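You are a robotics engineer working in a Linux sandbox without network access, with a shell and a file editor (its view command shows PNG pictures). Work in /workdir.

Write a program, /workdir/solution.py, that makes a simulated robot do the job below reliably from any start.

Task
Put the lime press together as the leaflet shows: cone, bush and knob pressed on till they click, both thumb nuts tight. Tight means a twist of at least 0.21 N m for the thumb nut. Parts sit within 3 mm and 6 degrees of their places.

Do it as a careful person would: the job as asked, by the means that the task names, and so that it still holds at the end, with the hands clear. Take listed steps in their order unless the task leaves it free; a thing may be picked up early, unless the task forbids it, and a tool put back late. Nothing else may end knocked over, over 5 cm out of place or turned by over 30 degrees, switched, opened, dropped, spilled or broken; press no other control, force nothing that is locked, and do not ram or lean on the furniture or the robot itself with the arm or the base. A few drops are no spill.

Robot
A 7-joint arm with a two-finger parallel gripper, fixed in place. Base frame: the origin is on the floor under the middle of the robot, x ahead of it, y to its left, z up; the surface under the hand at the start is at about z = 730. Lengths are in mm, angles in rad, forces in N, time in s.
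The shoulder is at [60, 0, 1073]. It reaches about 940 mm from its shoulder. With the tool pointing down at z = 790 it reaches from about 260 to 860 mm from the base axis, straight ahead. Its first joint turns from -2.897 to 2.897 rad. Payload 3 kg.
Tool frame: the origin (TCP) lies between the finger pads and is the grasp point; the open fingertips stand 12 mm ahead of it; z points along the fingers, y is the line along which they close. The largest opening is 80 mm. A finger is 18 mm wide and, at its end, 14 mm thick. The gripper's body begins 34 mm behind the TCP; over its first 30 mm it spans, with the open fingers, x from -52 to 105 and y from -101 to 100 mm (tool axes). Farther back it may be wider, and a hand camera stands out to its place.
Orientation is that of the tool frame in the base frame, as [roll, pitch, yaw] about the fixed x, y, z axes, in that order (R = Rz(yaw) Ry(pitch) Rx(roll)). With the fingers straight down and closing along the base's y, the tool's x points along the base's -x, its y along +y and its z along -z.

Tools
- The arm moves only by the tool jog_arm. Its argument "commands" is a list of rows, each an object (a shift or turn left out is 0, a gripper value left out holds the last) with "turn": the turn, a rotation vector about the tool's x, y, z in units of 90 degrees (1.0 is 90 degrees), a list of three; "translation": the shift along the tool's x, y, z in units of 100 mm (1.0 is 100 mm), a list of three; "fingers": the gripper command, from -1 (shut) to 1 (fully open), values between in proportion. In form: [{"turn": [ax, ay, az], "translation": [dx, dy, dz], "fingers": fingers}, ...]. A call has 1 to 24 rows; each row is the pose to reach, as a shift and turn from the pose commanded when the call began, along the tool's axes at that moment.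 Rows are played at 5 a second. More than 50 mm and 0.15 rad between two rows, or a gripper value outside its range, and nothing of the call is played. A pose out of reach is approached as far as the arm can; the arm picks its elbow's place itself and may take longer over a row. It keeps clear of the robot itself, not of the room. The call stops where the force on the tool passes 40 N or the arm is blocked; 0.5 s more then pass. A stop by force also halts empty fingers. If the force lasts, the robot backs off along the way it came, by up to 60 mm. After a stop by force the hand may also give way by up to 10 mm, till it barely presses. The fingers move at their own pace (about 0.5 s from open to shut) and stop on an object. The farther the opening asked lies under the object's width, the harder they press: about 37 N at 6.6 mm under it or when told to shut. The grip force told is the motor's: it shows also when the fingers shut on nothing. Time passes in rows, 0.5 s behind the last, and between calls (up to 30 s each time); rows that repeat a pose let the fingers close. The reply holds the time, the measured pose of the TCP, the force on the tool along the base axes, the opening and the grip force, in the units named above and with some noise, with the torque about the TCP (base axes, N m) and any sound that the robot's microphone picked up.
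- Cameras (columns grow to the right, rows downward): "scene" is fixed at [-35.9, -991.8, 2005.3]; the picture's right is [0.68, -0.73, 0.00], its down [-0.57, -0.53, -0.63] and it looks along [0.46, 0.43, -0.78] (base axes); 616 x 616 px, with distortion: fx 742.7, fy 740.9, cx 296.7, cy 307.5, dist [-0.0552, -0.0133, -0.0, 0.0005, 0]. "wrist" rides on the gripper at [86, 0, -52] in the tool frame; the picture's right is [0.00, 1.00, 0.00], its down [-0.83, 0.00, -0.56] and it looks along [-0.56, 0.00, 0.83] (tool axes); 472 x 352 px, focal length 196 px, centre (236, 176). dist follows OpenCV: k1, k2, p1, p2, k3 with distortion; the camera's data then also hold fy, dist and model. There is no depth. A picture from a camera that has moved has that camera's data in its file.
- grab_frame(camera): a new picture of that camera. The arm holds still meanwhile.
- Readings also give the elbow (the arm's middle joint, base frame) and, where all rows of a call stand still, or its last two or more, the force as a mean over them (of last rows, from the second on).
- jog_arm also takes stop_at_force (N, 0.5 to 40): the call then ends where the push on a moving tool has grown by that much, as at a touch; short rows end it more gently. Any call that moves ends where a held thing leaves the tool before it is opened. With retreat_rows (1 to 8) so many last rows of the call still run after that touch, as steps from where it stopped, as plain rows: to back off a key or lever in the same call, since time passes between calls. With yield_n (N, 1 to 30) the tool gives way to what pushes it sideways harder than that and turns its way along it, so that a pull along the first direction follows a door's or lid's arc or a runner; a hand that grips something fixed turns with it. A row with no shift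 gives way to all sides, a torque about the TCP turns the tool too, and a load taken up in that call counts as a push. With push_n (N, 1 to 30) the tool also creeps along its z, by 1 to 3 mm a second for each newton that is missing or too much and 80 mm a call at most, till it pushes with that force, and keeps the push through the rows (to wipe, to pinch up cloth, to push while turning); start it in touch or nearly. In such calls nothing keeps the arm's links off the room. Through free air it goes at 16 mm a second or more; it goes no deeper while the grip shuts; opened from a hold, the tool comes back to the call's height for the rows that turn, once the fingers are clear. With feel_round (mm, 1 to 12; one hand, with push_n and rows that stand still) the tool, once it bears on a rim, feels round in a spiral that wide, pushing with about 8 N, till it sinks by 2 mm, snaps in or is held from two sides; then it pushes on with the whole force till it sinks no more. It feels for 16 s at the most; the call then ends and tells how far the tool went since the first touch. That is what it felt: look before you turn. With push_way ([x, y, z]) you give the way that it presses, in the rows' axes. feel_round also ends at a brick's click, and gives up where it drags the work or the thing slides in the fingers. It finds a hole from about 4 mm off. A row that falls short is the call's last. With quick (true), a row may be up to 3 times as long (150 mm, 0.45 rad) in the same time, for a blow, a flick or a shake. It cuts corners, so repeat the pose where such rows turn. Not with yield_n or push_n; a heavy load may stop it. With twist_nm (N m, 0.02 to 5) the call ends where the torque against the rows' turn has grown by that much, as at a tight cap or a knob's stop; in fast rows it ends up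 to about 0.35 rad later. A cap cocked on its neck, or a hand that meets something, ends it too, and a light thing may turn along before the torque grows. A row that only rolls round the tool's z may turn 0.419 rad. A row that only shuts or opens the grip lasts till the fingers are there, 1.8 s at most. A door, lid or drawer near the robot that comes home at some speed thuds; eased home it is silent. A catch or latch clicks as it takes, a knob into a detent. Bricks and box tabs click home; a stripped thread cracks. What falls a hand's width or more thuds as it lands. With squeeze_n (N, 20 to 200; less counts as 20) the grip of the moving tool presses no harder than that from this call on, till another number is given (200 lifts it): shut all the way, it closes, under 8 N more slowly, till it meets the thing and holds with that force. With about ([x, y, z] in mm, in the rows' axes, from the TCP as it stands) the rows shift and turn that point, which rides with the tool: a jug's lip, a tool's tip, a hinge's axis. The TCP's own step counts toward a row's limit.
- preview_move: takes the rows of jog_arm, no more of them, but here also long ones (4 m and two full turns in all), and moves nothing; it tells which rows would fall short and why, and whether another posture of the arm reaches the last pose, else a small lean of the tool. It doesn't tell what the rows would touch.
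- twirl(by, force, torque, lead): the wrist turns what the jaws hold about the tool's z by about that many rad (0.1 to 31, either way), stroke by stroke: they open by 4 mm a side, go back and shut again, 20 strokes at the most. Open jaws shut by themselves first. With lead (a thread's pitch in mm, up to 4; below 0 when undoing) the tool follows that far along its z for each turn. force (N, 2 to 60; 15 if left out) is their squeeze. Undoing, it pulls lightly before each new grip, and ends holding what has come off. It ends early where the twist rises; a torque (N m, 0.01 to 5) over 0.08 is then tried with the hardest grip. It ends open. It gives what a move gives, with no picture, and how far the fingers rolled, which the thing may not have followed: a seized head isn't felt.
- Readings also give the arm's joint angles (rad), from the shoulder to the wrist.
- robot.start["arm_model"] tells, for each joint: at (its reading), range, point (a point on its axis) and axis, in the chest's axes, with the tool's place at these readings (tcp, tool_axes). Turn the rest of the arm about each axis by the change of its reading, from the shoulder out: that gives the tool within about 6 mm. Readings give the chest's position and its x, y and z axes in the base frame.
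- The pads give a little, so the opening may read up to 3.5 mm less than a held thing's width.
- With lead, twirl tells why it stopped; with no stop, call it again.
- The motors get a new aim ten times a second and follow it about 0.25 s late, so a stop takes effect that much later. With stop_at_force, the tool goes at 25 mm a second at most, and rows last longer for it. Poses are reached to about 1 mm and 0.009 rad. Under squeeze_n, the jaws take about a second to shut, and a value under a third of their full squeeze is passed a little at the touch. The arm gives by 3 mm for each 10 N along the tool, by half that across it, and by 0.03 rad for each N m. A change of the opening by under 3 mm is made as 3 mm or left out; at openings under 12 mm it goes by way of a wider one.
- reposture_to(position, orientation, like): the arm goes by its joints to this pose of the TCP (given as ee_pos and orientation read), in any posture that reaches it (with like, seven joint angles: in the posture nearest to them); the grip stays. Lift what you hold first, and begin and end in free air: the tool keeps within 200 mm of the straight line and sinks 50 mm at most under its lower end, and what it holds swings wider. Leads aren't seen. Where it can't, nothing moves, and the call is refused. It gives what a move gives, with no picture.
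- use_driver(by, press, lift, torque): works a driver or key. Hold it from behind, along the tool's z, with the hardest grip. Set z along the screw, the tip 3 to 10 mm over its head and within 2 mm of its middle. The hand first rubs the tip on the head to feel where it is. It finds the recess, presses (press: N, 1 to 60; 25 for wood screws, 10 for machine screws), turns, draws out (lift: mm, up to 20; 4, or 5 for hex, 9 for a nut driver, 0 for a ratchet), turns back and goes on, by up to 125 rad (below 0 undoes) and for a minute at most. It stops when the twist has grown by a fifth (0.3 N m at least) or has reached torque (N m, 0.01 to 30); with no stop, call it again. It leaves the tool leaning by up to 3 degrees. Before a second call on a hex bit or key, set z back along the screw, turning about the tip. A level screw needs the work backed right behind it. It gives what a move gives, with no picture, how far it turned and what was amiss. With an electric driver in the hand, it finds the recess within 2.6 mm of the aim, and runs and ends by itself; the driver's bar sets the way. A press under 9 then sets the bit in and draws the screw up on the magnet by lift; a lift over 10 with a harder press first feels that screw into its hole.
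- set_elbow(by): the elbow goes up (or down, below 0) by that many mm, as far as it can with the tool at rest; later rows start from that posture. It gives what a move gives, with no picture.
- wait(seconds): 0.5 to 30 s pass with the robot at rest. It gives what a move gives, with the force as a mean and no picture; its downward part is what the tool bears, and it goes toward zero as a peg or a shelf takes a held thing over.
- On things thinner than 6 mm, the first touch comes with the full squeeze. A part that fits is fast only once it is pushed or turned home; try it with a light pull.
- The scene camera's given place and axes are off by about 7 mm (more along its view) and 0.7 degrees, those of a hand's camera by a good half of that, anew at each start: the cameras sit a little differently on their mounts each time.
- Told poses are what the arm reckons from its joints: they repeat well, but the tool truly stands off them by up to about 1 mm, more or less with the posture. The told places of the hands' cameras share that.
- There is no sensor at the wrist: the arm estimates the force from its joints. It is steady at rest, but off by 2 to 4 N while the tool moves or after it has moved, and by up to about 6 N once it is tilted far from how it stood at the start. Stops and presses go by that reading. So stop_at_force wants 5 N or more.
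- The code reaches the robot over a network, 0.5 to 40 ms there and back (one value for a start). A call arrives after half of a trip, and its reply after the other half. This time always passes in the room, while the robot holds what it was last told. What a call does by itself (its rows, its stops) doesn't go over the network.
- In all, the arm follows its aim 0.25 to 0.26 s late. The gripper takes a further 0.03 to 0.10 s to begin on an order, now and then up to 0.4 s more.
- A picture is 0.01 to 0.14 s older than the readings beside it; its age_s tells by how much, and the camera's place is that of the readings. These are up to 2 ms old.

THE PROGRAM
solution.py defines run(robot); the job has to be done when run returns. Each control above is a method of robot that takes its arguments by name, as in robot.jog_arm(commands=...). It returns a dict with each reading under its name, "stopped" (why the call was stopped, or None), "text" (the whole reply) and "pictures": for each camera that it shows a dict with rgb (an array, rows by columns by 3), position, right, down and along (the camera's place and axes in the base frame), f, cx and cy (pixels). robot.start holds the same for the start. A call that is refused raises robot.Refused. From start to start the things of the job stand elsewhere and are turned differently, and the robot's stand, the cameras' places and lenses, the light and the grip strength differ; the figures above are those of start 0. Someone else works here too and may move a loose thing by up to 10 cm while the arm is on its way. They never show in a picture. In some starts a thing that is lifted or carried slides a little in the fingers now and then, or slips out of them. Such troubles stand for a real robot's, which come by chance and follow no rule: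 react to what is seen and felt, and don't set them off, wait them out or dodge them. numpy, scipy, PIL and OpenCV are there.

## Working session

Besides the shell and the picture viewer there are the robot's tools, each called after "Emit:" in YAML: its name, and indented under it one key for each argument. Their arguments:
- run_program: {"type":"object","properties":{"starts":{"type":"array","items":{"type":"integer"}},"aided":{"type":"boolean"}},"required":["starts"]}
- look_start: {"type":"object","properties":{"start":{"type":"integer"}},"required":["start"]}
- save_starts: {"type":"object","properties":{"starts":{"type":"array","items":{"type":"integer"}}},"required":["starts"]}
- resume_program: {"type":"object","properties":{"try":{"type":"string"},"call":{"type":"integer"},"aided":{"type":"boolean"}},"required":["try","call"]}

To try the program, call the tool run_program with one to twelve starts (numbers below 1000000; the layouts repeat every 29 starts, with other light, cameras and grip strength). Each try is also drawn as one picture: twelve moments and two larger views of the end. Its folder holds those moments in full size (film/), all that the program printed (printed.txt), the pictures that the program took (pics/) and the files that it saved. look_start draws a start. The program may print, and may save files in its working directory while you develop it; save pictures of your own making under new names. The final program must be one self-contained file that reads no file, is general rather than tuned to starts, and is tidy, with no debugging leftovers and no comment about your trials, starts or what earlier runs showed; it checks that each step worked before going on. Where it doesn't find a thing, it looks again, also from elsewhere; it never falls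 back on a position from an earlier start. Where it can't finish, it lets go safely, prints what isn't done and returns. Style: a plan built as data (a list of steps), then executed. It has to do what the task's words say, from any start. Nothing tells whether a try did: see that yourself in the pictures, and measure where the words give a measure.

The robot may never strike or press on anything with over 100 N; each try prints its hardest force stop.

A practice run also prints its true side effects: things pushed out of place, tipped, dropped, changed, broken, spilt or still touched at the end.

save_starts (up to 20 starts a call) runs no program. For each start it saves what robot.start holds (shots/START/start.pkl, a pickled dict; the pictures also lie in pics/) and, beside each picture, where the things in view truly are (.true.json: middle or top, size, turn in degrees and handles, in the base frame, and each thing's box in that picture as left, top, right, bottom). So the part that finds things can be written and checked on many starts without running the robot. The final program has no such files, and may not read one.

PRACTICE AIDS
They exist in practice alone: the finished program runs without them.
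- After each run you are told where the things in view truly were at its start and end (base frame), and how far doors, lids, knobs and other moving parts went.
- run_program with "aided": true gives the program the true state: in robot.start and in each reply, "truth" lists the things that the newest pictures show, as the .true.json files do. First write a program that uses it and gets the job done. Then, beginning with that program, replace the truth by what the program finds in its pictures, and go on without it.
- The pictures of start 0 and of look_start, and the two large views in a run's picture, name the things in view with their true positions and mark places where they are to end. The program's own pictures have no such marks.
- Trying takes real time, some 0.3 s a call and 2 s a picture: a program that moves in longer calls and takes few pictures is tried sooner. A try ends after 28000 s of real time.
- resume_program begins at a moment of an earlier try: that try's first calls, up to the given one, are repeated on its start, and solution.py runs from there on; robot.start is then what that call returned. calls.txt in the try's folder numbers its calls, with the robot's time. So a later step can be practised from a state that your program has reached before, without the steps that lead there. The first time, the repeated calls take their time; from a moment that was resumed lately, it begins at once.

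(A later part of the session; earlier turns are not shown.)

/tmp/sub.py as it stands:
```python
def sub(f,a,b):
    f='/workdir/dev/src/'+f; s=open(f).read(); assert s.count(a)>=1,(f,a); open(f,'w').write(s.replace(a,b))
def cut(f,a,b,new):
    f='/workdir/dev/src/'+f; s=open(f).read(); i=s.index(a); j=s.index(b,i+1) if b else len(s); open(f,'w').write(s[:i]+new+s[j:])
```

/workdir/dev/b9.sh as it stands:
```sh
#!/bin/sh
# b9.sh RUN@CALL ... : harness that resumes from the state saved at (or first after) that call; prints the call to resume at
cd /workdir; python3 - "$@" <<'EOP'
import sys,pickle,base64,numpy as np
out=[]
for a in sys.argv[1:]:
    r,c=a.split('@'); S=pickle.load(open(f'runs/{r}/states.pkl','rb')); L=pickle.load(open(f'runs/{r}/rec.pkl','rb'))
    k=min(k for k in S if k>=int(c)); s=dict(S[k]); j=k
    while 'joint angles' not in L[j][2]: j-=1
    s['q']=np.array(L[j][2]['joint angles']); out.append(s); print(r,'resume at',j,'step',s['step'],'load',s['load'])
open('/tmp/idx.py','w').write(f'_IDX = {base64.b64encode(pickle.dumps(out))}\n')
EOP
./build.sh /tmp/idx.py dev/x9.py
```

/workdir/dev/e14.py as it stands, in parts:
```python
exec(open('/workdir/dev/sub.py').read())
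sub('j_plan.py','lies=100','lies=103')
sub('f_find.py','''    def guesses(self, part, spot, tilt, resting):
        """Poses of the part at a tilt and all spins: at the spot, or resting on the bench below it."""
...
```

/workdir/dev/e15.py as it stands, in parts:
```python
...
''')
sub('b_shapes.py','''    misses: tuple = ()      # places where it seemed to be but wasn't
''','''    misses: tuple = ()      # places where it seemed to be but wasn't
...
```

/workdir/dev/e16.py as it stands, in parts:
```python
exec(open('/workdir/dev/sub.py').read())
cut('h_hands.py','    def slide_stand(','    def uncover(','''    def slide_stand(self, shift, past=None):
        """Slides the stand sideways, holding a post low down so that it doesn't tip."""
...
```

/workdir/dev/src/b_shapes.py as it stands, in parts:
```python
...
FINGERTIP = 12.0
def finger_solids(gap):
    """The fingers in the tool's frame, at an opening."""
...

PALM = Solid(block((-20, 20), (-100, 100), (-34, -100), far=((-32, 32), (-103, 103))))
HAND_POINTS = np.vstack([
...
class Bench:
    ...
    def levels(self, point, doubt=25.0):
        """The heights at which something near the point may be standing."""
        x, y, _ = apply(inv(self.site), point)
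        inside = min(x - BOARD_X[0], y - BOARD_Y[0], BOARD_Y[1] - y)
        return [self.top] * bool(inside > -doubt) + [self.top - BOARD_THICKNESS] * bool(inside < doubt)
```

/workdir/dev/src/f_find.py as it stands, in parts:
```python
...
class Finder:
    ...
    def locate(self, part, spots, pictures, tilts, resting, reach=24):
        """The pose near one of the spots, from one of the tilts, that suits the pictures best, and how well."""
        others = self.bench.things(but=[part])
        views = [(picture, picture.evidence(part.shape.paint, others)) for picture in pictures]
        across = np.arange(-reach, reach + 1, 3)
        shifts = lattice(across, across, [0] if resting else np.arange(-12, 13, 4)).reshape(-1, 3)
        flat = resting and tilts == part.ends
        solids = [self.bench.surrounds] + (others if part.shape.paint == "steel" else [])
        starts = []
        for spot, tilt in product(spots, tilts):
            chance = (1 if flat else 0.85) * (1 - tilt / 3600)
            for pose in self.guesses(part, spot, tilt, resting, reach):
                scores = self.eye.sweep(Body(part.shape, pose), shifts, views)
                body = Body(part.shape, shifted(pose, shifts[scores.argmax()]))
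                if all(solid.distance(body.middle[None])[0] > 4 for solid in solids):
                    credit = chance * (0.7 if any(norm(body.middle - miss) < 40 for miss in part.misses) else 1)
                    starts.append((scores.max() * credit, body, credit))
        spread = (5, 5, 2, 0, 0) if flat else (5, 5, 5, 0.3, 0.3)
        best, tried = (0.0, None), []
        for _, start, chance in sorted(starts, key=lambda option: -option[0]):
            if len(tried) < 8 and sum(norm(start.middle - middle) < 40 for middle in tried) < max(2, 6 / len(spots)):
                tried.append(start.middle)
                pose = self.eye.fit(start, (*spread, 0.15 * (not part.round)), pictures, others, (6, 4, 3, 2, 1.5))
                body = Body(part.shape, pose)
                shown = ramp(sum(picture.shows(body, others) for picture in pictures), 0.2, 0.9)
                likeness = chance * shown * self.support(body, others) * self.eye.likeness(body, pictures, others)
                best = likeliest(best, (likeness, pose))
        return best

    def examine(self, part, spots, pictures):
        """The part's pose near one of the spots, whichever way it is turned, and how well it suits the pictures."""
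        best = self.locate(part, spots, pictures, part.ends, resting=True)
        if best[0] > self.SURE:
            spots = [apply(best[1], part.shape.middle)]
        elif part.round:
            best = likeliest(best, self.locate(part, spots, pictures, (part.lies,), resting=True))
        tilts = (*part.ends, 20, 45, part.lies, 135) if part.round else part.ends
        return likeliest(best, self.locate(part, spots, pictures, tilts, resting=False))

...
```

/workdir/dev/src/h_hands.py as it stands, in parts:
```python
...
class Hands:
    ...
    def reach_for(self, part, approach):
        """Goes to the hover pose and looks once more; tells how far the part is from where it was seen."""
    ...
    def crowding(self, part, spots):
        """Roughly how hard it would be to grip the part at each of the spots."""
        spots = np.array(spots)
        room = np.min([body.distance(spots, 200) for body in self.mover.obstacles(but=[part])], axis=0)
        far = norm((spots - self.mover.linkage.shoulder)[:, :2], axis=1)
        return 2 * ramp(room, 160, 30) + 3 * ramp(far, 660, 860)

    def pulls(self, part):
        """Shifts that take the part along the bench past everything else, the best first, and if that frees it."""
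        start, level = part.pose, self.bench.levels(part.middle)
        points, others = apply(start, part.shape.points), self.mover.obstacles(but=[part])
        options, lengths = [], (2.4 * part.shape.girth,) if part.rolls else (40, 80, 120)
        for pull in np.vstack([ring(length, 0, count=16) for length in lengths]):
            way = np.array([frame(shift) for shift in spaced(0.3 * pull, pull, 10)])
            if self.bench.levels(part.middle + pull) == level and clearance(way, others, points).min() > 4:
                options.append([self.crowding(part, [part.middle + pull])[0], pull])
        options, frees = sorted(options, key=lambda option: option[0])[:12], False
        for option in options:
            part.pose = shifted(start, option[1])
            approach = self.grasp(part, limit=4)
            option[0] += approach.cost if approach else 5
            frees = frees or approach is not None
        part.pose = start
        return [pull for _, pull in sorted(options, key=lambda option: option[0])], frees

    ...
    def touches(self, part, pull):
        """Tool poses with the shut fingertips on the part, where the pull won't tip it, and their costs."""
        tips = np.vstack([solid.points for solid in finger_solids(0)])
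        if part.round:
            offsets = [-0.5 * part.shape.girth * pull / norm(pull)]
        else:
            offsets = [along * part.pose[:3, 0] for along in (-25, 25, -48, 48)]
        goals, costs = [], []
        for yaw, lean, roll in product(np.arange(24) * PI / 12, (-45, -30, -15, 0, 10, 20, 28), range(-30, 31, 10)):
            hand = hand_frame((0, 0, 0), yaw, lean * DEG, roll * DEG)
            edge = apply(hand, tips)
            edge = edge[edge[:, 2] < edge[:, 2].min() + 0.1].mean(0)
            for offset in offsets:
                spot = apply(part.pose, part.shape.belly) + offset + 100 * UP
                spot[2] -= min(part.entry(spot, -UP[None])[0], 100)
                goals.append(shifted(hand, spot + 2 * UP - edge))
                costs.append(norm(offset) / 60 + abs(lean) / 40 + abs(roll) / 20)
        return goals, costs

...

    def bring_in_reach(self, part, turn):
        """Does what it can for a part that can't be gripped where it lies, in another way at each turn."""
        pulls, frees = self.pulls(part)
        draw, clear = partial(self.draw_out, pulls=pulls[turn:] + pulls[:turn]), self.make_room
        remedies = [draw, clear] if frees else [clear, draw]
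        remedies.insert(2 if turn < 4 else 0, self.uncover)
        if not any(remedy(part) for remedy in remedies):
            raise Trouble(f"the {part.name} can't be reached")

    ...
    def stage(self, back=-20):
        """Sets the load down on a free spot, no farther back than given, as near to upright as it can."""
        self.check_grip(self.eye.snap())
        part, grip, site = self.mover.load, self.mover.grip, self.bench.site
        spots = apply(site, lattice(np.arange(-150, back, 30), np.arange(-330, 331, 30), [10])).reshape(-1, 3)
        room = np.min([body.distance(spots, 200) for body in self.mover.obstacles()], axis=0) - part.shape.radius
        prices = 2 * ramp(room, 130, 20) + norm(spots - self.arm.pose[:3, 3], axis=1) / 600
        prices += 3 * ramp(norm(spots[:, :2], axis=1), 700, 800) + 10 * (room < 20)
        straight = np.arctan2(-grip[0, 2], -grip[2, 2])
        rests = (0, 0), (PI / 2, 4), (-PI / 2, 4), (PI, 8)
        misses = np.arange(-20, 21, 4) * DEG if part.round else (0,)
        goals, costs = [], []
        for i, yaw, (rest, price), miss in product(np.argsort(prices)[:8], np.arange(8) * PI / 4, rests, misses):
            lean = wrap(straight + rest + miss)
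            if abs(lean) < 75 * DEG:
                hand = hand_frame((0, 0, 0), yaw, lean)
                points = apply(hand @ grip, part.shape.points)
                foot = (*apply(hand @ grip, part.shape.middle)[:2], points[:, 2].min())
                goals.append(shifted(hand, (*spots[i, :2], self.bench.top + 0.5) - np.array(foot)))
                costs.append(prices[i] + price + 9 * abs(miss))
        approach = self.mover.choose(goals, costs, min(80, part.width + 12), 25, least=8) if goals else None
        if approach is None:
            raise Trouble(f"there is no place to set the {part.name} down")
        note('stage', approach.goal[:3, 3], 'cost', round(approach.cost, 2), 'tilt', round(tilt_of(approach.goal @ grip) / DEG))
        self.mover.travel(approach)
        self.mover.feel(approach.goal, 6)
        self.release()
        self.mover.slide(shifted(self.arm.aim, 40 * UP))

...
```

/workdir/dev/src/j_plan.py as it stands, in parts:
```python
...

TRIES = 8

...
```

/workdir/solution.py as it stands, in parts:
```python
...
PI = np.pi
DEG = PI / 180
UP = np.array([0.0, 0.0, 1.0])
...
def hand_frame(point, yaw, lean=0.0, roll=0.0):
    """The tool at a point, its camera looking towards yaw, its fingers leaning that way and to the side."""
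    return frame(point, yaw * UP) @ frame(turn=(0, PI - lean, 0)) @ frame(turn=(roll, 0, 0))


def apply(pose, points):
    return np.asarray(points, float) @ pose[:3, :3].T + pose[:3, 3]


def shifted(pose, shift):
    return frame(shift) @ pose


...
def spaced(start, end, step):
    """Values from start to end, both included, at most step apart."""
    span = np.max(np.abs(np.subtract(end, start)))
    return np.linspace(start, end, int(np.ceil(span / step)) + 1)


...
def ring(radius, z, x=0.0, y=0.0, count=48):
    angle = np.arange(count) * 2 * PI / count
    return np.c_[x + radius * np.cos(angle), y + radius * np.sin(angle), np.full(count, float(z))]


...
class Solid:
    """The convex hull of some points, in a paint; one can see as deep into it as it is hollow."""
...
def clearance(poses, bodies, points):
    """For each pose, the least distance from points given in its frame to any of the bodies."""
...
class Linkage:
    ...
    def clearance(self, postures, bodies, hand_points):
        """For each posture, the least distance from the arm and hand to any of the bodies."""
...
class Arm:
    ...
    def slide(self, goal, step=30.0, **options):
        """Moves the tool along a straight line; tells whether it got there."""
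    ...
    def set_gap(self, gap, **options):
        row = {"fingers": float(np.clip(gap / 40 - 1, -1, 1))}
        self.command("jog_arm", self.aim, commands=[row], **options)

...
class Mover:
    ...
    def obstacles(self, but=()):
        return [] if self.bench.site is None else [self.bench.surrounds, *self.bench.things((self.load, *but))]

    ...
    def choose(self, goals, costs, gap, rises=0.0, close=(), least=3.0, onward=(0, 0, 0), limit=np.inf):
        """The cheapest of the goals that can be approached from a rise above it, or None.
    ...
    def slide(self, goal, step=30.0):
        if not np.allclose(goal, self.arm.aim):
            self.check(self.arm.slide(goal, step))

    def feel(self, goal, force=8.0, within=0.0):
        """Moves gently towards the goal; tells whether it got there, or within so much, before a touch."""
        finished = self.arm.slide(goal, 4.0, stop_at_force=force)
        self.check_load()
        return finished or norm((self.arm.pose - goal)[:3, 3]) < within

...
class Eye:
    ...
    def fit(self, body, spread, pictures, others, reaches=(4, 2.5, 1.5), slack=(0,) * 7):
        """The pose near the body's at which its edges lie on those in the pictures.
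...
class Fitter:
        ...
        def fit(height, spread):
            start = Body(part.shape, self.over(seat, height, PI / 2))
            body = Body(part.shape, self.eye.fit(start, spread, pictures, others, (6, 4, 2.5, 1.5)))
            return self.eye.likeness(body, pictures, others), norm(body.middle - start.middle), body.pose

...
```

```bash
cd /workdir; cp -r dev/src dev/src_e19; cat > /tmp/e20.py <<'EOF'
exec(open('/workdir/dev/sub.py').read())
# finder: spread about the upright axis; search along the bar
sub('f_find.py','''        spread = (5, 5, 2, 0, 0) if flat else (5, 5, 5, 0.3, 0.3)
        best, tried''','''        best, tried''')
sub('f_find.py','''                pose = self.eye.fit(start, (*spread, 0.15 * (not part.round)), pictures, others, (6, 4, 3, 2, 1.5))
''','''                up, spin = np.abs(start.pose[2, :3]).round(), 0 if part.round else 0.15
                spread = (*(5 - 3 * up), *(spin * up)) if flat else (5, 5, 5, 0.3, 0.3, spin)
                pose = self.eye.fit(start, spread, pictures, others, (6, 4, 3, 2, 1.5))
''')
sub('f_find.py','''        tilts = (*part.ends, 20, 45, part.lies, 135) if part.round else part.ends
''','''        elif best[1] is not None:
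            spots = [*spots, *(apply(best[1], part.shape.middle + (span, 0, 0)) for span in part.spans[1:])]
        tilts = (*part.ends, 20, 45, part.lies, 135) if part.round else part.ends
''')
cut('h_hands.py','    def pulls(self, part):','        options, frees = sorted','''    def can_slide(self, part, shift):
        """Tells whether the part can go along the bench, or off what it rests on, past everything else."""
        way = np.array([shifted(part.pose, step + 7 * UP) for step in spaced(0.3 * shift, shift, 10)])
        level = self.bench.levels(part.middle + shift) == self.bench.levels(part.middle)
        return level and clearance(way, self.mover.obstacles(but=[part]), part.shape.points).min() > 4

    def pulls(self, part):
        """Shifts by which the part can be slid, the best first, and whether any of them frees it."""
        start, lengths = part.pose, (2.4 * part.shape.girth,) if part.rolls else (40, 80, 120)
        options = [[self.crowding(part, [part.middle + pull])[0], pull]
                   for length in lengths for pull in ring(length, 0, count=16) if self.can_slide(part, pull)]
''')
sub('h_hands.py','''        tips = np.vstack([solid.points for solid in finger_solids(0)])
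        if part.round:''','''        if part.round:''')
sub('h_hands.py','edge = apply(hand, tips)','edge = apply(hand, FINGER_POINTS)')
sub('b_shapes.py','''PALM = Solid(''','''FINGER_POINTS = np.vstack([solid.points for solid in finger_solids(0)])
PALM = Solid(''')
sub('h_hands.py','''    def bring_in_reach(self, part, turn):''','''    def topple(self, part):
        """Pushes a bar that stands on its edge over onto a face, if there is room; tells whether it did."""
        if part.round or abs(part.pose[2, 1]) < 0.7:
            return False
        pushes = [side * part.pose[:3, 2] * (1, 1, 0) for side in (-36, 36)]
        for push in sorted(pushes, key=lambda push: self.crowding(part, [part.middle + push])[0]):
            spot = part.middle - 0.7 * push + (FINGERTIP + 6) * UP
            ways = list(product(np.arange(24) * PI / 12, np.arange(-30, 31, 15) * DEG))
            goals, costs = [hand_frame(spot, *way) for way in ways], [abs(lean) for _, lean in ways]
            approach = self.mover.choose(goals, costs, 0, 50, close=[part], onward=push)
            if approach and self.can_slide(part, push):
                self.arm.set_gap(0)
                goal = shifted(approach.goal, self.reach_for(part, approach))
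                if self.mover.feel(goal):
                    self.mover.feel(shifted(goal, push))
                self.mover.slide(shifted(self.arm.aim, 40 * UP))
                return True
        return False

    def bring_in_reach(self, part, turn):''')
sub('h_hands.py','for remedy in remedies):','for remedy in (self.topple, *remedies)):')
sub('h_hands.py','''                points = apply(hand @ grip, part.shape.points)
                foot = (*apply(hand @ grip, part.shape.middle)[:2], points[:, 2].min())
''','''                points = np.vstack([apply(hand @ grip, part.shape.points), apply(hand, FINGER_POINTS) - 0.5 * UP])
                foot = (*apply(hand @ grip, part.shape.middle)[:2], points[:, 2].min())
''')
EOF
python3 /tmp/e20.py; ./dev/b9.sh 066_start15@589 066_start20@739 066_start25@504 066_start0@216 066_start9@332 066_start2@511 066_start7@386; python3 -c "import ast;ast.parse(open('/workdir/solution.py').read())"
```

```text
066_start15 resume at 604 step 7 load False
066_start20 resume at 752 step 7 load False
066_start25 resume at 517 step 7 load False
066_start0 resume at 225 step 4 load False
066_start9 resume at 344 step 4 load False
066_start2 resume at 525 step 5 load False
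066_start7 resume at 400 step 5 load False
1962 solution.py
```

Emit:
resume_program:
  try: "066_start25"
  call: 517
  aided: true

```text
start 25: the program ran to its end; ended at 1111 s after 185 calls; force stops 0; side effects: press nut on the floor; press bridge was dropped, not set down; press bush was dropped, not set down; press cup was dropped, not set down; press plunger was dropped, not set down; picture: runs/072_start25/film.png
truly, at the start (base frame, mm): steel juice cup middle [765.0, 327.0, 772.0], turned 156.0 degrees; pip sieve middle [562.0, 88.0, 754.0], turned -29.0 degrees; plunger middle [786.0, 151.0, 804.0], turned 71.0 degrees; cross bar middle [768.0, -376.0, 748.0], turned -156.0 degrees; ribbed cone middle [661.0, 332.0, 760.0], turned 79.0 degrees; guide bush middle [513.0, -176.0, 744.0], turned 87.0 degrees; thumb nut middle [520.0, -91.0, 742.0], turned -95.0 degrees; thumb nut middle [849.0, -195.0, 750.0], turned 67.0 degrees; push knob middle [574.0, -384.0, 757.0], turned -15.0 degrees; press stand middle [732.0, -50.0, 829.0], turned -90.0 degrees; white board middle [712.0, -50.0, 742.0], turned -90.0 degrees
truly, at the end (base frame, mm): steel juice cup middle [733.0, -50.0, 786.0], turned 123.0 degrees; pip sieve middle [733.0, -50.0, 820.0], turned -56.0 degrees; plunger middle [733.0, -51.0, 884.0], turned 61.0 degrees; cross bar middle [733.0, -51.0, 898.0], turned -90.0 degrees; guide bush middle [733.0, -51.0, 905.0], turned -165.0 degrees; thumb nut middle [849.0, -195.0, 750.0], turned 67.0 degrees; push knob middle [574.0, -384.0, 757.0], turned -15.0 degrees; press stand middle [733.0, -50.0, 829.0], turned -90.0 degrees; white board middle [712.0, -50.0, 742.0], turned -90.0 degrees
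[109] ## Trouble: the bush didn't click
RESULT ok 186
```

Emit:
resume_program:
  try: "066_start2"
  call: 525
  aided: true

```text
start 2: the program ran to its end; ended at 1177 s after 94 calls; force stops 0; side effects: none; picture: runs/073_start2/film.png
truly, at the start (base frame, mm): steel juice cup middle [844.0, 380.0, 772.0], turned -162.0 degrees; pip sieve middle [691.0, 423.0, 754.0], turned -32.0 degrees; plunger middle [826.0, 92.0, 804.0], turned -6.0 degrees; cross bar middle [799.0, -281.0, 748.0], turned 72.0 degrees; ribbed cone middle [650.0, 239.0, 760.0], turned -141.0 degrees; guide bush middle [594.0, -206.0, 752.0], turned -111.0 degrees; thumb nut middle [689.0, -133.0, 750.0], turned -101.0 degrees; thumb nut middle [860.0, -72.0, 750.0], turned 80.0 degrees; push knob middle [644.0, -339.0, 757.0], turned 158.0 degrees; press stand middle [732.0, 50.0, 829.0], turned -90.0 degrees; white board middle [712.0, 50.0, 742.0], turned -90.0 degrees
truly, at the end (base frame, mm): steel juice cup middle [730.0, 58.0, 786.0], turned 109.0 degrees; pip sieve middle [730.0, 58.0, 820.0], turned 83.0 degrees; plunger middle [729.0, 59.0, 884.0], turned -39.0 degrees; cross bar middle [729.0, 58.0, 898.0], turned 91.0 degrees; guide bush middle [594.0, -206.0, 752.0], turned -111.0 degrees; thumb nut middle [682.0, -135.0, 750.0], turned -98.0 degrees; thumb nut middle [642.0, 20.0, 750.0], turned 79.0 degrees; push knob middle [644.0, -339.0, 757.0], turned 158.0 degrees; press stand middle [729.0, 59.0, 829.0], turned -89.0 degrees; white board middle [712.0, 50.0, 742.0], turned -90.0 degrees
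RESULT ok 95
```

Emit:
resume_program:
  try: "066_start7"
  call: 400
  aided: true

```text
start 7: the program ran to its end; ended at 953 s after 184 calls; force stops 0; side effects: press bridge was dropped, not set down; press plunger was dropped, not set down; press cup was dropped, not set down; picture: runs/074_start7/film.png
truly, at the start (base frame, mm): steel juice cup middle [727.0, 340.0, 772.0], turned 57.0 degrees; pip sieve middle [596.0, 271.0, 754.0], turned -7.0 degrees; plunger middle [694.0, 138.0, 804.0], turned -151.0 degrees; cross bar middle [752.0, -290.0, 748.0], turned -90.0 degrees; ribbed cone middle [523.0, 179.0, 760.0], turned -167.0 degrees; guide bush middle [464.0, -89.0, 744.0], turned 87.0 degrees; thumb nut middle [522.0, 40.0, 750.0], turned -174.0 degrees; thumb nut middle [690.0, -297.0, 750.0], turned -117.0 degrees; push knob middle [596.0, -435.0, 757.0], turned 51.0 degrees
truly, at the end (base frame, mm): steel juice cup middle [683.0, -49.0, 786.0], turned 95.0 degrees; pip sieve middle [683.0, -49.0, 820.0], turned -9.0 degrees; plunger middle [682.0, -48.0, 884.0], turned -166.0 degrees; cross bar middle [682.0, -49.0, 898.0], turned -90.0 degrees; guide bush middle [462.0, -89.0, 744.0], turned 86.0 degrees; thumb nut middle [522.0, 40.0, 750.0], turned -174.0 degrees; thumb nut middle [690.0, -297.0, 750.0], turned -117.0 degrees; push knob middle [596.0, -435.0, 757.0], turned 51.0 degrees; press stand middle [682.0, -50.0, 829.0], turned -90.0 degrees; white board middle [662.0, -50.0, 742.0], turned -90.0 degrees
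[52] ## Trouble: the cross bar slipped out of the fingers
[114] ## Trouble: the cross bar slipped out of the fingers
[139] ## Trouble: the cross bar slipped out of the fingers
RESULT ok 185
```

```bash
cd /workdir; cut -c1-200 runs/074_start7/notes.txt | head -60; echo; cut -c1-200 runs/072_start25/notes.txt | head -50; echo;  cut -c1-200 runs/073_start2/notes.txt | head -30
```

```text
[7] find cross bar 0.21 [ 762.8 -109.8  754.5] t94 (true [758.0, -106.0, 762.0] t179)
[15] find cross bar 0.56 [ 757.3 -105.7  766.8] t26 (true [758.0, -106.0, 762.0] t179)
[21] inspect cross bar 0.57 [ 759.1 -104.5  761.3] t0 (true [758.0, -106.0, 762.0] t179)
[26] hover 0.47 [-1.03  0.31  0.  ] cost 3.13 lean 30
[29] draw [-84.85 -84.85   0.  ] [-0.17  0.11  0.26] [0.2, -0.4, 2.2]
[30] pressing [-1.8, 1.2, 9.7] [ 729.5 -127.6  786. ]
[31] drawn [1.5, 0.8, 8.9] [ 646.2 -213.   772. ] None
[36] inspect cross bar 0.72 [ 700.6 -191.3  749.3] t0 (true [700.0, -192.0, 748.0] t180)
[40] inspect cross bar 0.78 [ 700.2 -191.4  748.9] t0 (true [700.0, -192.0, 748.0] t180)
[44] hover 0.68 [ 0.48 -0.48  0.  ] cost 3.53 lean 14
[47] gap 31.8
[50] stage [597.54 225.8  758.7 ] cost 1.23 tilt 0
[52] ##   [52] STOPPED reposture_to: the held thing left the tool; the commanded pose is now the measured one F=[5.2, 19.7, 1.5] p=[677.4, 6.7, 980.0]
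[52] ## Trouble: the cross bar slipped out of the fingers
[63] stock 0.59 0.62 [-0.78 -0.87]
[63] find cross bar 0.81 [776.5  53.  748.8] t0 (true [777.0, 53.0, 748.0] t180)
[67] sits plunger [0.71 0.7 ] 1.6 [681.9 -47.3 884.9] t1 (true [682.0, -48.0, 884.0] t0)
[73] inspect cross bar 0.84 [777.3  53.7 749.1] t0 (true [777.0, 53.0, 748.0] t180)
[79] hover 0.58 [-1.38 -0.16  0.  ] cost 1.05 lean 0
[82] draw [ 0. 40.  0.] [ 0.53 -0.06 -1.28] [0.4, -0.3, 1.8]
[83] pressing [-0.9, -0.6, 8.1] [782.7  77.5 767.4]
[84] drawn [2.2, -1.7, 8.8] [783.6 118.1 767.4] None
[90] inspect cross bar 0.74 [778.   93.9 748.2] t0 (true [778.0, 93.0, 748.0] t180)
[94] hover 0.56 [0.3  0.57 0.  ] cost 0.97 lean 0
[97] draw [-45.92 110.87   0.  ] [ 0.49  0.06 -1.18] [1.3, -1.6, 2.1]
[98] pressing [0.0, -1.1, 8.1] [784.7 119.1 767.5]
[99] drawn [2.3, -0.7, 7.6] [738.6 229.9 767.5] None
[104] inspect cross bar 0.77 [732.6 205.1 748.1] t0 (true [733.0, 204.0, 748.0] t180)
[107] hover 0.73 [0.42 0.39 0.  ] cost 0.12 lean 0
[110] gap 31.8
[114] ##   [114] STOPPED reposture_to: the held thing left the tool; the commanded pose is now the measured one F=[2.8, -3.5, 1.7] p=[739.4, 96.5, 917.7]
[114] ##   [114] heard thud in reposture_to
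[114] ## Trouble: the cross bar slipped out of the fingers
[123] stock 0.61 0.67 [-0.96 -0.47]
[123] find cross bar 0.82 [738.9 120.3 748.5] t0 (true [739.0, 119.0, 748.0] t180)
[127] sits plunger [0.67 0.69] 1.2 [681.8 -48.  885. ] t1 (true [682.0, -48.0, 884.0] t0)
[132] inspect cross bar 0.68 [739.  120.  749.1] t0 (true [739.0, 119.0, 748.0] t180)
[135] hover 0.55 [-0.24  0.05  0.  ] cost 0.35 lean 0
[138] gap 31.8
[139] ## Trouble: the cross bar slipped out of the fingers
[148] stock 0.6 0.62 [-0.55 -0.23]
[148] find cross bar 0.75 [740.1 119.9 749.5] t0 (true [741.0, 120.0, 748.0] t180)
[152] sits plunger [0.7  0.71] 2.0 [682.1 -47.  884.8] t0 (true [682.0, -48.0, 884.0] t0)
[156] inspect cross bar 0.72 [740.6 120.4 748.6] t0 (true [741.0, 120.0, 748.0] t180)
[161] hover 0.82 [0.27 0.69 0.  ] cost 0.66 lean 0
[164] gap 31.8
[169] line up -90 drop 9 cost 3.28
[177] insert [0. 0.] short by -0.0 [0.5, -0.9, -1.3]
[184] sits cross bar [0.64 0.65] 0.8 [681.5 -48.4 898.1] t2 (true [682.0, -49.0, 898.0] t180)
cpu 87 pics 53 calls 185

[3] hover 0.6 [ 0.48 -0.62  0.  ] cost 0.43 lean 0
[12] pressed 927.3 [-10.2, 4.2, 31.3] False
[17] hover 0.47 [-0.01  0.87  0.  ] cost 0.31 lean 0
[20] gap 26.6
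[23] stage [671.13 189.29 766.1 ] cost 0.58 tilt 0
[34] hover 0.44 [ 0.45 -0.42  0.  ] cost 3.08 lean 0
[37] gap 31.6
[39] grip [0.55 0.55 0.61 0.61] [34.9   0.   13.08  0.  ] [34.35 -0.   13.53 -0.29]
[40] stage [ 582.19 -166.6   756.08] cost 2.36 tilt 0
[50] inspect cross bar 0.78 [ 581.8 -201.4  748.3] t0 (true [582.0, -201.0, 748.0] t180)
[50] find thumb nut 0.24 [ 676.2 -480.1  755.2] t75 (true [849.0, -195.0, 750.0] t0)
[54] hover 0.71 [ 0.54 -0.02  0.  ] cost 16.46 lean 12
[57] gap 31.8
[59] grip [0.42 0.44 0.49 0.49] [  -0.03   -0.      3.25 -167.97] [  -0.47    0.06    3.78 -168.21]
[60] stage [ 582.14 -199.32  758.33] cost 9.84 tilt 180
[67] hover 0.67 [ 0.21  0.76 -0.  ] cost 15.64 lean 19
[70] gap 31.9
[72] grip [0.27 0.27 0.35 0.31] [  -0.14    0.      2.59 -161.28] [  -0.42   -0.1     3.3  -161.22]
[73] grip [0.42 0.27 0.34 0.34] [  -0.42   -0.1     3.3  -161.22] [  -0.47   -0.1     3.32 -161.22]
[73] stage [ 582.29 -209.64  829.35] cost 5.91 tilt 90
[93] hover 0.35 [-1.47  0.14 -1.06] cost 2.39 lean 69
[97] gap 31.9
[99] grip [0.23 0.31 0.35 0.25] [ 4.85  0.   12.78 21.07] [ 5.26  0.3  13.3  20.79]
[100] grip [0.42 0.32 0.36 0.23] [ 5.26  0.3  13.3  20.79] [ 5.26  0.28 13.3  20.79]
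[100] stage [ 582.14 -200.99  757.64] cost 2.02 tilt 0
[109] ## Trouble: the bush didn't click
[119] stock 0.65 0.65 [0.08 0.19]
[119] find thumb nut 0.22 [802.8 431.1 750.8] t0 (true [849.0, -195.0, 750.0] t0)
[123] inspect cross bar 0.78 [ 581.6 -200.5  747.4] t0 (true [582.0, -201.0, 748.0] t0)
[123] find thumb nut 0.33 [ 733.1 -477.8  856.8] t81 (true [849.0, -195.0, 750.0] t0)
[126] hover 0.84 [-0.46 -0.58  0.  ] cost 0.08 lean 0
[129] gap 31.6
[134] line up 90 drop 9 cost 3.23
[136] grip [0.52 0.48 0.54 0.54] [-0.12 -0.01 13.07 -0.11] [-0.13  0.08 13.51 -0.32]
[142] insert [0. 0.] short by 0.2 [0.6, 0.9, 1.8]
[148] sits cross bar [0.62 0.63] 0.5 [732.3 -49.9 897.8] t0 (true [733.0, -50.0, 898.0] t0)
[152] inspect bush 0.89 [670.9 189.2 752.2] t0 (true [671.0, 189.0, 752.0] t0)
[155] hover 0.93 [-0.28 -0.26  0.  ] cost 0.07 lean 0
[158] gap 26.6
[163] line up 90 drop 0 cost 0.55
[164] mate 0.75 [ 1.56 -0.18]
[167] insert [ 0.53 -1.12] short by 0.2 [0.7, 0.4, 3.0]
[174] sits bush [0.42 0.5 ] 0.7 [732.2 -50.9 906.7] t1 (true [733.0, -51.0, 906.0] t0)
[176] hover 0.56 [0.17 0.2  0.  ] cost 0.42 lean 0
[184] ##   [184] heard snap in jog_arm
[184] pressed 927.7 [-7.0, 2.4, 29.2] True
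cpu 44 pics 38 calls 186

[10] inspect cross bar 0.49 [824.7  -6.9 756.6] t90 (true [825.0, -7.0, 758.0] t90)
[18] hover 0.83 [-0.33 -0.02  0.46] cost 1.57 lean 10
[21] draw [ -0. -80.   0.] [ 0.85  0.12 -1.83] [-1.4, 1.1, -1.6]
[22] pressing [-2.4, 1.6, 7.4] [828.4 -19.6 787.4]
[23] drawn [-4.1, 3.8, 10.3] [828.6 -99.7 787.5] None
[29] inspect cross bar 0.64 [825.  -86.7 757.7] t90 (true [825.0, -87.0, 758.0] t90)
[33] hover 0.77 [ 0.03  0.16 -0.86] cost 0.87 lean 0
[36] draw [-84.85 -84.85   0.  ] [ 0.2  -0.06 -1.23] [-1.4, 1.9, -2.1]
[37] pressing [-5.2, 1.7, 9.0] [ 831.9 -111.1  785.4]
[38] drawn [0.9, 3.7, 7.7] [ 748.6 -195.2  785.6] None
[43] inspect cross bar 0.64 [ 743.7 -171.2  758.1] t90 (true [744.0, -171.0, 758.0] t90)
[46] hover 0.87 [ 0.04  0.13 -0.78] cost 0.08 lean 0
[54] inspect cross bar 0.77 [ 767.2 -164.9  757. ] t90 (true [767.0, -165.0, 758.0] t90)
[57] hover 0.66 [-0.2   0.32  0.16] cost 0.08 lean 0
[65] inspect cross bar 0.62 [ 728.6 -175.4  747.7] t0 (true [729.0, -175.0, 748.0] t180)
[65] review thumb nut 0.22
[69] inspect cross bar 0.8 [ 728.1 -175.7  747.3] t0 (true [729.0, -175.0, 748.0] t180)
[72] hover 0.81 [-0.42  0.28  0.  ] cost 0.08 lean 0
[75] gap 31.6
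[80] line up 90 drop 9 cost 3.19
[88] insert [0. 0.] short by -0.1 [-1.2, 1.6, -1.9]
[94] sits cross bar [0.68 0.68] 0.8 [728.4  58.4 897.5] t1 (true [729.0, 58.0, 898.0] t180)
cpu 27 pics 23 calls 95
```

```bash
cd /workdir; python3 - <<'EOF'
exec(open('/workdir/dev/sub.py').read())
sub('h_hands.py','(FINGERTIP + 6) * UP','(FINGERTIP + 11) * UP')
sub('j_plan.py','TRIES = 8','TRIES = 10')
EOF
cp -r dev/src dev/src_e20; ./build.sh
```

```text
1943 solution.py
```

Emit:
run_program:
  starts: [1078,1081,1091,1093,1074,1075,1076,1096,1101,1073,1080,1098]

```text
start 1078: the program ran to its end; ended at 1065 s after 542 calls; force stops 0; side effects: none; picture: runs/075_start1078/film.png
truly, at the start (base frame, mm): steel juice cup middle [367.0, 690.0, 772.0], turned 122.0 degrees; pip sieve middle [209.0, 752.0, 754.0], turned -89.0 degrees; plunger middle [383.0, 810.0, 804.0], turned -153.0 degrees; cross bar middle [688.0, 516.0, 748.0], turned -53.0 degrees; ribbed cone middle [241.0, 576.0, 760.0], turned -99.0 degrees; guide bush middle [430.0, 433.0, 752.0], turned 148.0 degrees; thumb nut middle [580.0, 207.0, 750.0], turned -157.0 degrees; thumb nut middle [655.0, 400.0, 750.0], turned 173.0 degrees; push knob middle [496.0, 380.0, 757.0], turned 43.0 degrees; press stand middle [517.0, 518.0, 829.0], turned -45.0 degrees; white board middle [503.0, 504.0, 742.0], turned -45.0 degrees
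truly, at the end (base frame, mm): steel juice cup middle [518.0, 518.0, 786.0], turned 92.0 degrees; pip sieve middle [519.0, 519.0, 820.0], turned -45.0 degrees; plunger middle [517.0, 518.0, 884.0], turned 178.0 degrees; cross bar middle [517.0, 518.0, 898.0], turned -45.0 degrees; guide bush middle [517.0, 518.0, 905.0], turned 89.0 degrees; thumb nut middle [565.0, 470.0, 912.0], turned 147.0 degrees; thumb nut middle [469.0, 566.0, 912.0], turned -178.0 degrees; push knob middle [517.0, 518.0, 952.0], turned 43.0 degrees
[323] ## Trouble: the thumb nut slipped out of the fingers
[403] ## Trouble: the thumb nut slipped out of the fingers
[542] ## The lime press is put together.

start 1081: the program ran to its end; ended at 935 s after 427 calls; force stops 0; side effects: none; picture: runs/075_start1081/film.png
truly, at the start (base frame, mm): steel juice cup middle [657.0, 520.0, 772.0], turned 40.0 degrees; pip sieve middle [366.0, 556.0, 754.0], turned -176.0 degrees; plunger middle [347.0, 694.0, 804.0], turned 32.0 degrees; cross bar middle [849.0, 243.0, 748.0], turned 126.0 degrees; ribbed cone middle [253.0, 567.0, 760.0], turned 123.0 degrees; guide bush middle [502.0, 397.0, 752.0], turned 99.0 degrees; thumb nut middle [742.0, 225.0, 750.0], turned -116.0 degrees; thumb nut middle [694.0, 383.0, 750.0], turned -23.0 degrees; push knob middle [526.0, 305.0, 757.0], turned 7.0 degrees
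truly, at the end (base frame, mm): steel juice cup middle [588.0, 446.0, 786.0], turned -20.0 degrees; pip sieve middle [588.0, 446.0, 820.0], turned 139.0 degrees; plunger middle [589.0, 445.0, 884.0], turned 2.0 degrees; cross bar middle [588.0, 445.0, 898.0], turned 134.0 degrees; guide bush middle [588.0, 445.0, 905.0], turned 24.0 degrees; thumb nut middle [540.0, 494.0, 912.0], turned 168.0 degrees; thumb nut middle [636.0, 397.0, 912.0], turned -59.0 degrees; push knob middle [589.0, 445.0, 952.0], turned 5.0 degrees
[382] ## Trouble: the knob isn't where it was
[427] ## The lime press is put together.

start 1091: the program ran to its end; ended at 910 s after 432 calls; force stops 0; side effects: none; picture: runs/075_start1091/film.png
truly, at the start (base frame, mm): steel juice cup middle [363.0, 668.0, 772.0], turned -128.0 degrees; pip sieve middle [324.0, 480.0, 754.0], turned 108.0 degrees; plunger middle [287.0, 767.0, 804.0], turned -72.0 degrees; cross bar middle [782.0, 386.0, 748.0], turned -46.0 degrees; ribbed cone middle [259.0, 629.0, 760.0], turned -58.0 degrees; guide bush middle [609.0, 211.0, 752.0], turned -135.0 degrees; thumb nut middle [545.0, 285.0, 750.0], turned -78.0 degrees; thumb nut middle [618.0, 365.0, 750.0], turned -51.0 degrees; push knob middle [675.0, 184.0, 757.0], turned -121.0 degrees; press stand middle [482.0, 553.0, 829.0], turned -45.0 degrees; white board middle [468.0, 539.0, 742.0], turned -45.0 degrees
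truly, at the end (base frame, mm): steel juice cup middle [482.0, 553.0, 786.0], turned -174.0 degrees; pip sieve middle [482.0, 552.0, 820.0], turned 18.0 degrees; plunger middle [483.0, 552.0, 884.0], turned -88.0 degrees; cross bar middle [482.0, 552.0, 898.0], turned -46.0 degrees; guide bush middle [482.0, 552.0, 905.0], turned 149.0 degrees; thumb nut middle [434.0, 601.0, 912.0], turned -80.0 degrees; thumb nut middle [530.0, 505.0, 912.0], turned -33.0 degrees; push knob middle [483.0, 552.0, 952.0], turned -92.0 degrees
[35] ## Trouble: the cup isn't where it was
[432] ## The lime press is put together.

start 1093: the program ran to its end; ended at 1222 s after 554 calls; force stops 0; side effects: none; picture: runs/075_start1093/film.png
truly, at the start (base frame, mm): steel juice cup middle [404.0, 795.0, 772.0], turned 173.0 degrees; pip sieve middle [535.0, 385.0, 754.0], turned -110.0 degrees; plunger middle [462.0, 693.0, 804.0], turned -30.0 degrees; cross bar middle [843.0, 362.0, 748.0], turned -45.0 degrees; ribbed cone middle [303.0, 668.0, 760.0], turned 49.0 degrees; guide bush middle [797.0, 250.0, 752.0], turned 13.0 degrees; thumb nut middle [819.0, 184.0, 750.0], turned -20.0 degrees; thumb nut middle [771.0, 310.0, 750.0], turned 143.0 degrees; push knob middle [680.0, 226.0, 757.0], turned -125.0 degrees
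truly, at the end (base frame, mm): steel juice cup middle [624.0, 482.0, 786.0], turned 128.0 degrees; pip sieve middle [623.0, 481.0, 820.0], turned -109.0 degrees; plunger middle [623.0, 483.0, 884.0], turned -45.0 degrees; cross bar middle [623.0, 483.0, 898.0], turned -45.0 degrees; guide bush middle [623.0, 483.0, 905.0], turned -61.0 degrees; thumb nut middle [671.0, 434.0, 912.0], turned -35.0 degrees; thumb nut middle [575.0, 530.0, 912.0], turned 53.0 degrees; push knob middle [623.0, 483.0, 952.0], turned -109.0 degrees
[300] ## Trouble: the bush isn't where it was
[554] ## The lime press is put together.

start 1074: the program ran to its end; ended at 857 s after 402 calls; force stops 0; side effects: none; picture: runs/075_start1074/film.png
truly, at the start (base frame, mm): steel juice cup middle [523.0, 636.0, 772.0], turned -64.0 degrees; cross bar middle [755.0, 328.0, 748.0], turned -26.0 degrees; ribbed cone middle [368.0, 395.0, 760.0], turned -153.0 degrees; guide bush middle [672.0, 176.0, 752.0], turned 149.0 degrees; thumb nut middle [572.0, 291.0, 750.0], turned -132.0 degrees; thumb nut middle [877.0, 223.0, 750.0], turned -86.0 degrees; push knob middle [790.0, 118.0, 757.0], turned 155.0 degrees
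truly, at the end (base frame, mm): steel juice cup middle [588.0, 446.0, 786.0], turned -124.0 degrees; pip sieve middle [588.0, 446.0, 820.0], turned -164.0 degrees; plunger middle [589.0, 447.0, 884.0], turned 141.0 degrees; cross bar middle [588.0, 447.0, 898.0], turned -45.0 degrees; guide bush middle [588.0, 447.0, 905.0], turned 103.0 degrees; thumb nut middle [636.0, 398.0, 912.0], turned -123.0 degrees; thumb nut middle [541.0, 495.0, 912.0], turned -55.0 degrees; push knob middle [589.0, 447.0, 952.0], turned -176.0 degrees
[402] ## The lime press is put together.

start 1075: the program ran to its end; ended at 996 s after 463 calls; force stops 0; side effects: none; picture: runs/075_start1075/film.png
truly, at the start (base frame, mm): steel juice cup middle [844.0, 380.0, 772.0], turned -162.0 degrees; pip sieve middle [691.0, 423.0, 754.0], turned -32.0 degrees; plunger middle [826.0, 92.0, 804.0], turned -6.0 degrees; cross bar middle [799.0, -281.0, 748.0], turned 72.0 degrees; ribbed cone middle [650.0, 239.0, 760.0], turned -141.0 degrees; guide bush middle [594.0, -206.0, 752.0], turned -111.0 degrees; thumb nut middle [689.0, -133.0, 750.0], turned -101.0 degrees; thumb nut middle [860.0, -72.0, 750.0], turned 80.0 degrees; push knob middle [644.0, -339.0, 757.0], turned 158.0 degrees; press stand middle [732.0, 50.0, 829.0], turned -90.0 degrees; white board middle [712.0, 50.0, 742.0], turned -90.0 degrees
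truly, at the end (base frame, mm): steel juice cup middle [732.0, 48.0, 786.0], turned 108.0 degrees; pip sieve middle [732.0, 48.0, 820.0], turned -33.0 degrees; plunger middle [733.0, 49.0, 884.0], turned -6.0 degrees; cross bar middle [733.0, 49.0, 898.0], turned 90.0 degrees; guide bush middle [733.0, 49.0, 905.0], turned -51.0 degrees; thumb nut middle [732.0, -19.0, 912.0], turned -164.0 degrees; thumb nut middle [732.0, 117.0, 912.0], turned 84.0 degrees; push knob middle [733.0, 49.0, 952.0], turned -172.0 degrees
[463] ## The lime press is put together.

start 1076: the program ran to its end; ended at 1018 s after 482 calls; force stops 0; side effects: none; picture: runs/075_start1076/film.png
truly, at the start (base frame, mm): steel juice cup middle [375.0, 782.0, 772.0], turned -40.0 degrees; pip sieve middle [426.0, 362.0, 754.0], turned -159.0 degrees; plunger middle [341.0, 651.0, 804.0], turned 137.0 degrees; cross bar middle [757.0, 377.0, 748.0], turned 78.0 degrees; ribbed cone middle [312.0, 460.0, 760.0], turned 93.0 degrees; guide bush middle [625.0, 218.0, 752.0], turned -151.0 degrees; thumb nut middle [363.0, 427.0, 750.0], turned 119.0 degrees; thumb nut middle [890.0, 243.0, 750.0], turned -22.0 degrees; push knob middle [749.0, 106.0, 757.0], turned 46.0 degrees; press stand middle [588.0, 447.0, 829.0], turned -45.0 degrees; white board middle [574.0, 433.0, 742.0], turned -45.0 degrees
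truly, at the end (base frame, mm): steel juice cup middle [589.0, 447.0, 786.0], turned -101.0 degrees; pip sieve middle [589.0, 446.0, 820.0], turned -123.0 degrees; plunger middle [589.0, 447.0, 884.0], turned 106.0 degrees; cross bar middle [589.0, 447.0, 898.0], turned 134.0 degrees; guide bush middle [589.0, 447.0, 905.0], turned 164.0 degrees; thumb nut middle [636.0, 398.0, 912.0], turned 70.0 degrees; thumb nut middle [540.0, 495.0, 912.0], turned -103.0 degrees; push knob middle [589.0, 447.0, 952.0], turned 85.0 degrees
[215] ## Trouble: the cross bar slipped out of the fingers
[482] ## The lime press is put together.

start 1096: the program ran to its end; ended at 846 s after 591 calls; force stops 0; side effects: none; picture: runs/075_start1096/film.png
truly, at the start (base frame, mm): steel juice cup middle [363.0, 826.0, 772.0], turned -128.0 degrees; pip sieve middle [271.0, 639.0, 754.0], turned -79.0 degrees; plunger middle [336.0, 712.0, 804.0], turned -24.0 degrees; cross bar middle [684.0, 352.0, 748.0], turned -177.0 degrees; ribbed cone middle [399.0, 454.0, 760.0], turned -42.0 degrees; guide bush middle [642.0, 188.0, 752.0], turned 10.0 degrees; thumb nut middle [433.0, 359.0, 750.0], turned -68.0 degrees; thumb nut middle [754.0, 263.0, 750.0], turned -52.0 degrees; push knob middle [411.0, 225.0, 745.0], turned 112.0 degrees; press stand middle [553.0, 482.0, 829.0], turned -45.0 degrees; white board middle [539.0, 468.0, 742.0], turned -45.0 degrees
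truly, at the end (base frame, mm): steel juice cup middle [552.0, 483.0, 786.0], turned -158.0 degrees; pip sieve middle [553.0, 483.0, 820.0], turned -169.0 degrees; plunger middle [553.0, 482.0, 884.0], turned -54.0 degrees; cross bar middle [255.0, 567.0, 748.0], turned 0.0 degrees; guide bush middle [642.0, 188.0, 752.0], turned 10.0 degrees; thumb nut middle [433.0, 359.0, 750.0], turned -68.0 degrees; thumb nut middle [754.0, 263.0, 750.0], turned -52.0 degrees; push knob middle [411.0, 225.0, 745.0], turned 112.0 degrees
[201] ## Trouble: the stand isn't where it was
[241] ## Trouble: the stand isn't where it was
[284] ## Trouble: the stand isn't where it was
[324] ## Trouble: the stand isn't where it was
[364] ## Trouble: the stand isn't where it was
[407] ## Trouble: the stand isn't where it was

start 1101: the program ran to its end; ended at 952 s after 446 calls; force stops 0; side effects: none; picture: runs/075_start1101/film.png
truly, at the start (base frame, mm): steel juice cup middle [822.0, 217.0, 772.0], turned 126.0 degrees; pip sieve middle [561.0, -19.0, 754.0], turned -153.0 degrees; plunger middle [854.0, 384.0, 804.0], turned -40.0 degrees; cross bar middle [776.0, -181.0, 748.0], turned -45.0 degrees; ribbed cone middle [539.0, 217.0, 760.0], turned 103.0 degrees; guide bush middle [639.0, -173.0, 752.0], turned -90.0 degrees; thumb nut middle [685.0, 197.0, 750.0], turned -88.0 degrees; thumb nut middle [775.0, -68.0, 750.0], turned -67.0 degrees; push knob middle [676.0, -350.0, 757.0], turned 67.0 degrees; press stand middle [732.0, 50.0, 829.0], turned -90.0 degrees; white board middle [712.0, 50.0, 742.0], turned -90.0 degrees
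truly, at the end (base frame, mm): steel juice cup middle [732.0, 51.0, 786.0], turned 66.0 degrees; pip sieve middle [732.0, 51.0, 820.0], turned -63.0 degrees; plunger middle [732.0, 50.0, 884.0], turned -40.0 degrees; cross bar middle [733.0, 51.0, 898.0], turned -90.0 degrees; guide bush middle [733.0, 51.0, 905.0], turned -74.0 degrees; thumb nut middle [731.0, 118.0, 912.0], turned -123.0 degrees; thumb nut middle [732.0, -18.0, 912.0], turned -49.0 degrees; push knob middle [732.0, 50.0, 952.0], turned 127.0 degrees
[446] ## The lime press is put together.

start 1073: the program ran to its end; ended at 2219 s after 1154 calls; force stops 0; side effects: none; picture: runs/075_start1073/film.png
truly, at the start (base frame, mm): steel juice cup middle [790.0, 101.0, 772.0], turned -76.0 degrees; pip sieve middle [501.0, -40.0, 754.0], turned -179.0 degrees; plunger middle [785.0, -29.0, 804.0], turned 93.0 degrees; cross bar middle [723.0, -309.0, 748.0], turned 86.0 degrees; ribbed cone middle [569.0, 231.0, 760.0], turned 178.0 degrees; guide bush middle [428.0, -171.0, 740.0], turned -152.0 degrees; thumb nut middle [549.0, -474.0, 750.0], turned -176.0 degrees; thumb nut middle [682.0, -506.0, 750.0], turned -124.0 degrees; push knob middle [518.0, -400.0, 757.0], turned -106.0 degrees; press stand middle [682.0, -100.0, 829.0], turned -90.0 degrees; white board middle [662.0, -100.0, 742.0], turned -90.0 degrees
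truly, at the end (base frame, mm): steel juice cup middle [681.0, -101.0, 786.0], turned -136.0 degrees; pip sieve middle [682.0, -101.0, 820.0], turned -179.0 degrees; plunger middle [682.0, -100.0, 884.0], turned 92.0 degrees; cross bar middle [682.0, -99.0, 898.0], turned 90.0 degrees; guide bush middle [682.0, -99.0, 905.0], turned 90.0 degrees; thumb nut middle [682.0, -168.0, 912.0], turned -176.0 degrees; thumb nut middle [682.0, -32.0, 912.0], turned -32.0 degrees; push knob middle [739.0, -588.0, 748.0], turned 111.0 degrees
[467] ## Trouble: the knob slipped out of the fingers
[545] ## Trouble: the knob can't be found
[615] ## Trouble: the knob can't be found
[682] ## Trouble: the knob can't be found
[762] ## Trouble: the knob can't be found
[841] ## Trouble: the knob can't be found

start 1080: the program ran to its end; ended at 903 s after 412 calls; force stops 0; side effects: none; picture: runs/075_start1080/film.png
truly, at the start (base frame, mm): steel juice cup middle [727.0, 340.0, 772.0], turned 57.0 degrees; pip sieve middle [596.0, 271.0, 754.0], turned -8.0 degrees; plunger middle [694.0, 138.0, 804.0], turned -151.0 degrees; cross bar middle [752.0, -290.0, 748.0], turned -90.0 degrees; ribbed cone middle [523.0, 179.0, 760.0], turned -167.0 degrees; guide bush middle [464.0, -89.0, 744.0], turned 87.0 degrees; thumb nut middle [522.0, 40.0, 750.0], turned -174.0 degrees; thumb nut middle [690.0, -297.0, 750.0], turned -117.0 degrees; push knob middle [596.0, -435.0, 757.0], turned 51.0 degrees; press stand middle [682.0, -50.0, 829.0], turned -90.0 degrees; white board middle [662.0, -50.0, 742.0], turned -90.0 degrees
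truly, at the end (base frame, mm): steel juice cup middle [682.0, -51.0, 786.0], turned 27.0 degrees; pip sieve middle [682.0, -51.0, 820.0], turned -53.0 degrees; plunger middle [683.0, -51.0, 884.0], turned -165.0 degrees; cross bar middle [682.0, -51.0, 898.0], turned -90.0 degrees; guide bush middle [682.0, -51.0, 905.0], turned -105.0 degrees; thumb nut middle [682.0, 18.0, 912.0], turned 153.0 degrees; thumb nut middle [682.0, -118.0, 912.0], turned -83.0 degrees; push knob middle [683.0, -51.0, 952.0], turned 82.0 degrees
[412] ## The lime press is put together.

start 1098: the program ran to its end; ended at 977 s after 492 calls; force stops 0; side effects: none; picture: runs/075_start1098/film.png
truly, at the start (base frame, mm): steel juice cup middle [765.0, 327.0, 772.0], turned 156.0 degrees; pip sieve middle [562.0, 88.0, 754.0], turned -29.0 degrees; plunger middle [786.0, 151.0, 804.0], turned 71.0 degrees; cross bar middle [768.0, -376.0, 748.0], turned -156.0 degrees; ribbed cone middle [661.0, 332.0, 760.0], turned 79.0 degrees; guide bush middle [513.0, -176.0, 744.0], turned 87.0 degrees; thumb nut middle [520.0, -91.0, 742.0], turned -95.0 degrees; thumb nut middle [849.0, -195.0, 750.0], turned 67.0 degrees; push knob middle [574.0, -384.0, 757.0], turned -15.0 degrees
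truly, at the end (base frame, mm): steel juice cup middle [732.0, -50.0, 786.0], turned 125.0 degrees; pip sieve middle [732.0, -50.0, 820.0], turned -29.0 degrees; plunger middle [733.0, -50.0, 884.0], turned 56.0 degrees; cross bar middle [732.0, -50.0, 898.0], turned -90.0 degrees; guide bush middle [732.0, -50.0, 905.0], turned -13.0 degrees; thumb nut middle [732.0, -118.0, 912.0], turned -74.0 degrees; thumb nut middle [732.0, 18.0, 912.0], turned 84.0 degrees; push knob middle [733.0, -50.0, 952.0], turned 15.0 degrees
[285] ## Trouble: there is no free way for the arm
[287] ## Trouble: there is no free way for the arm
[492] ## The lime press is put together.
```

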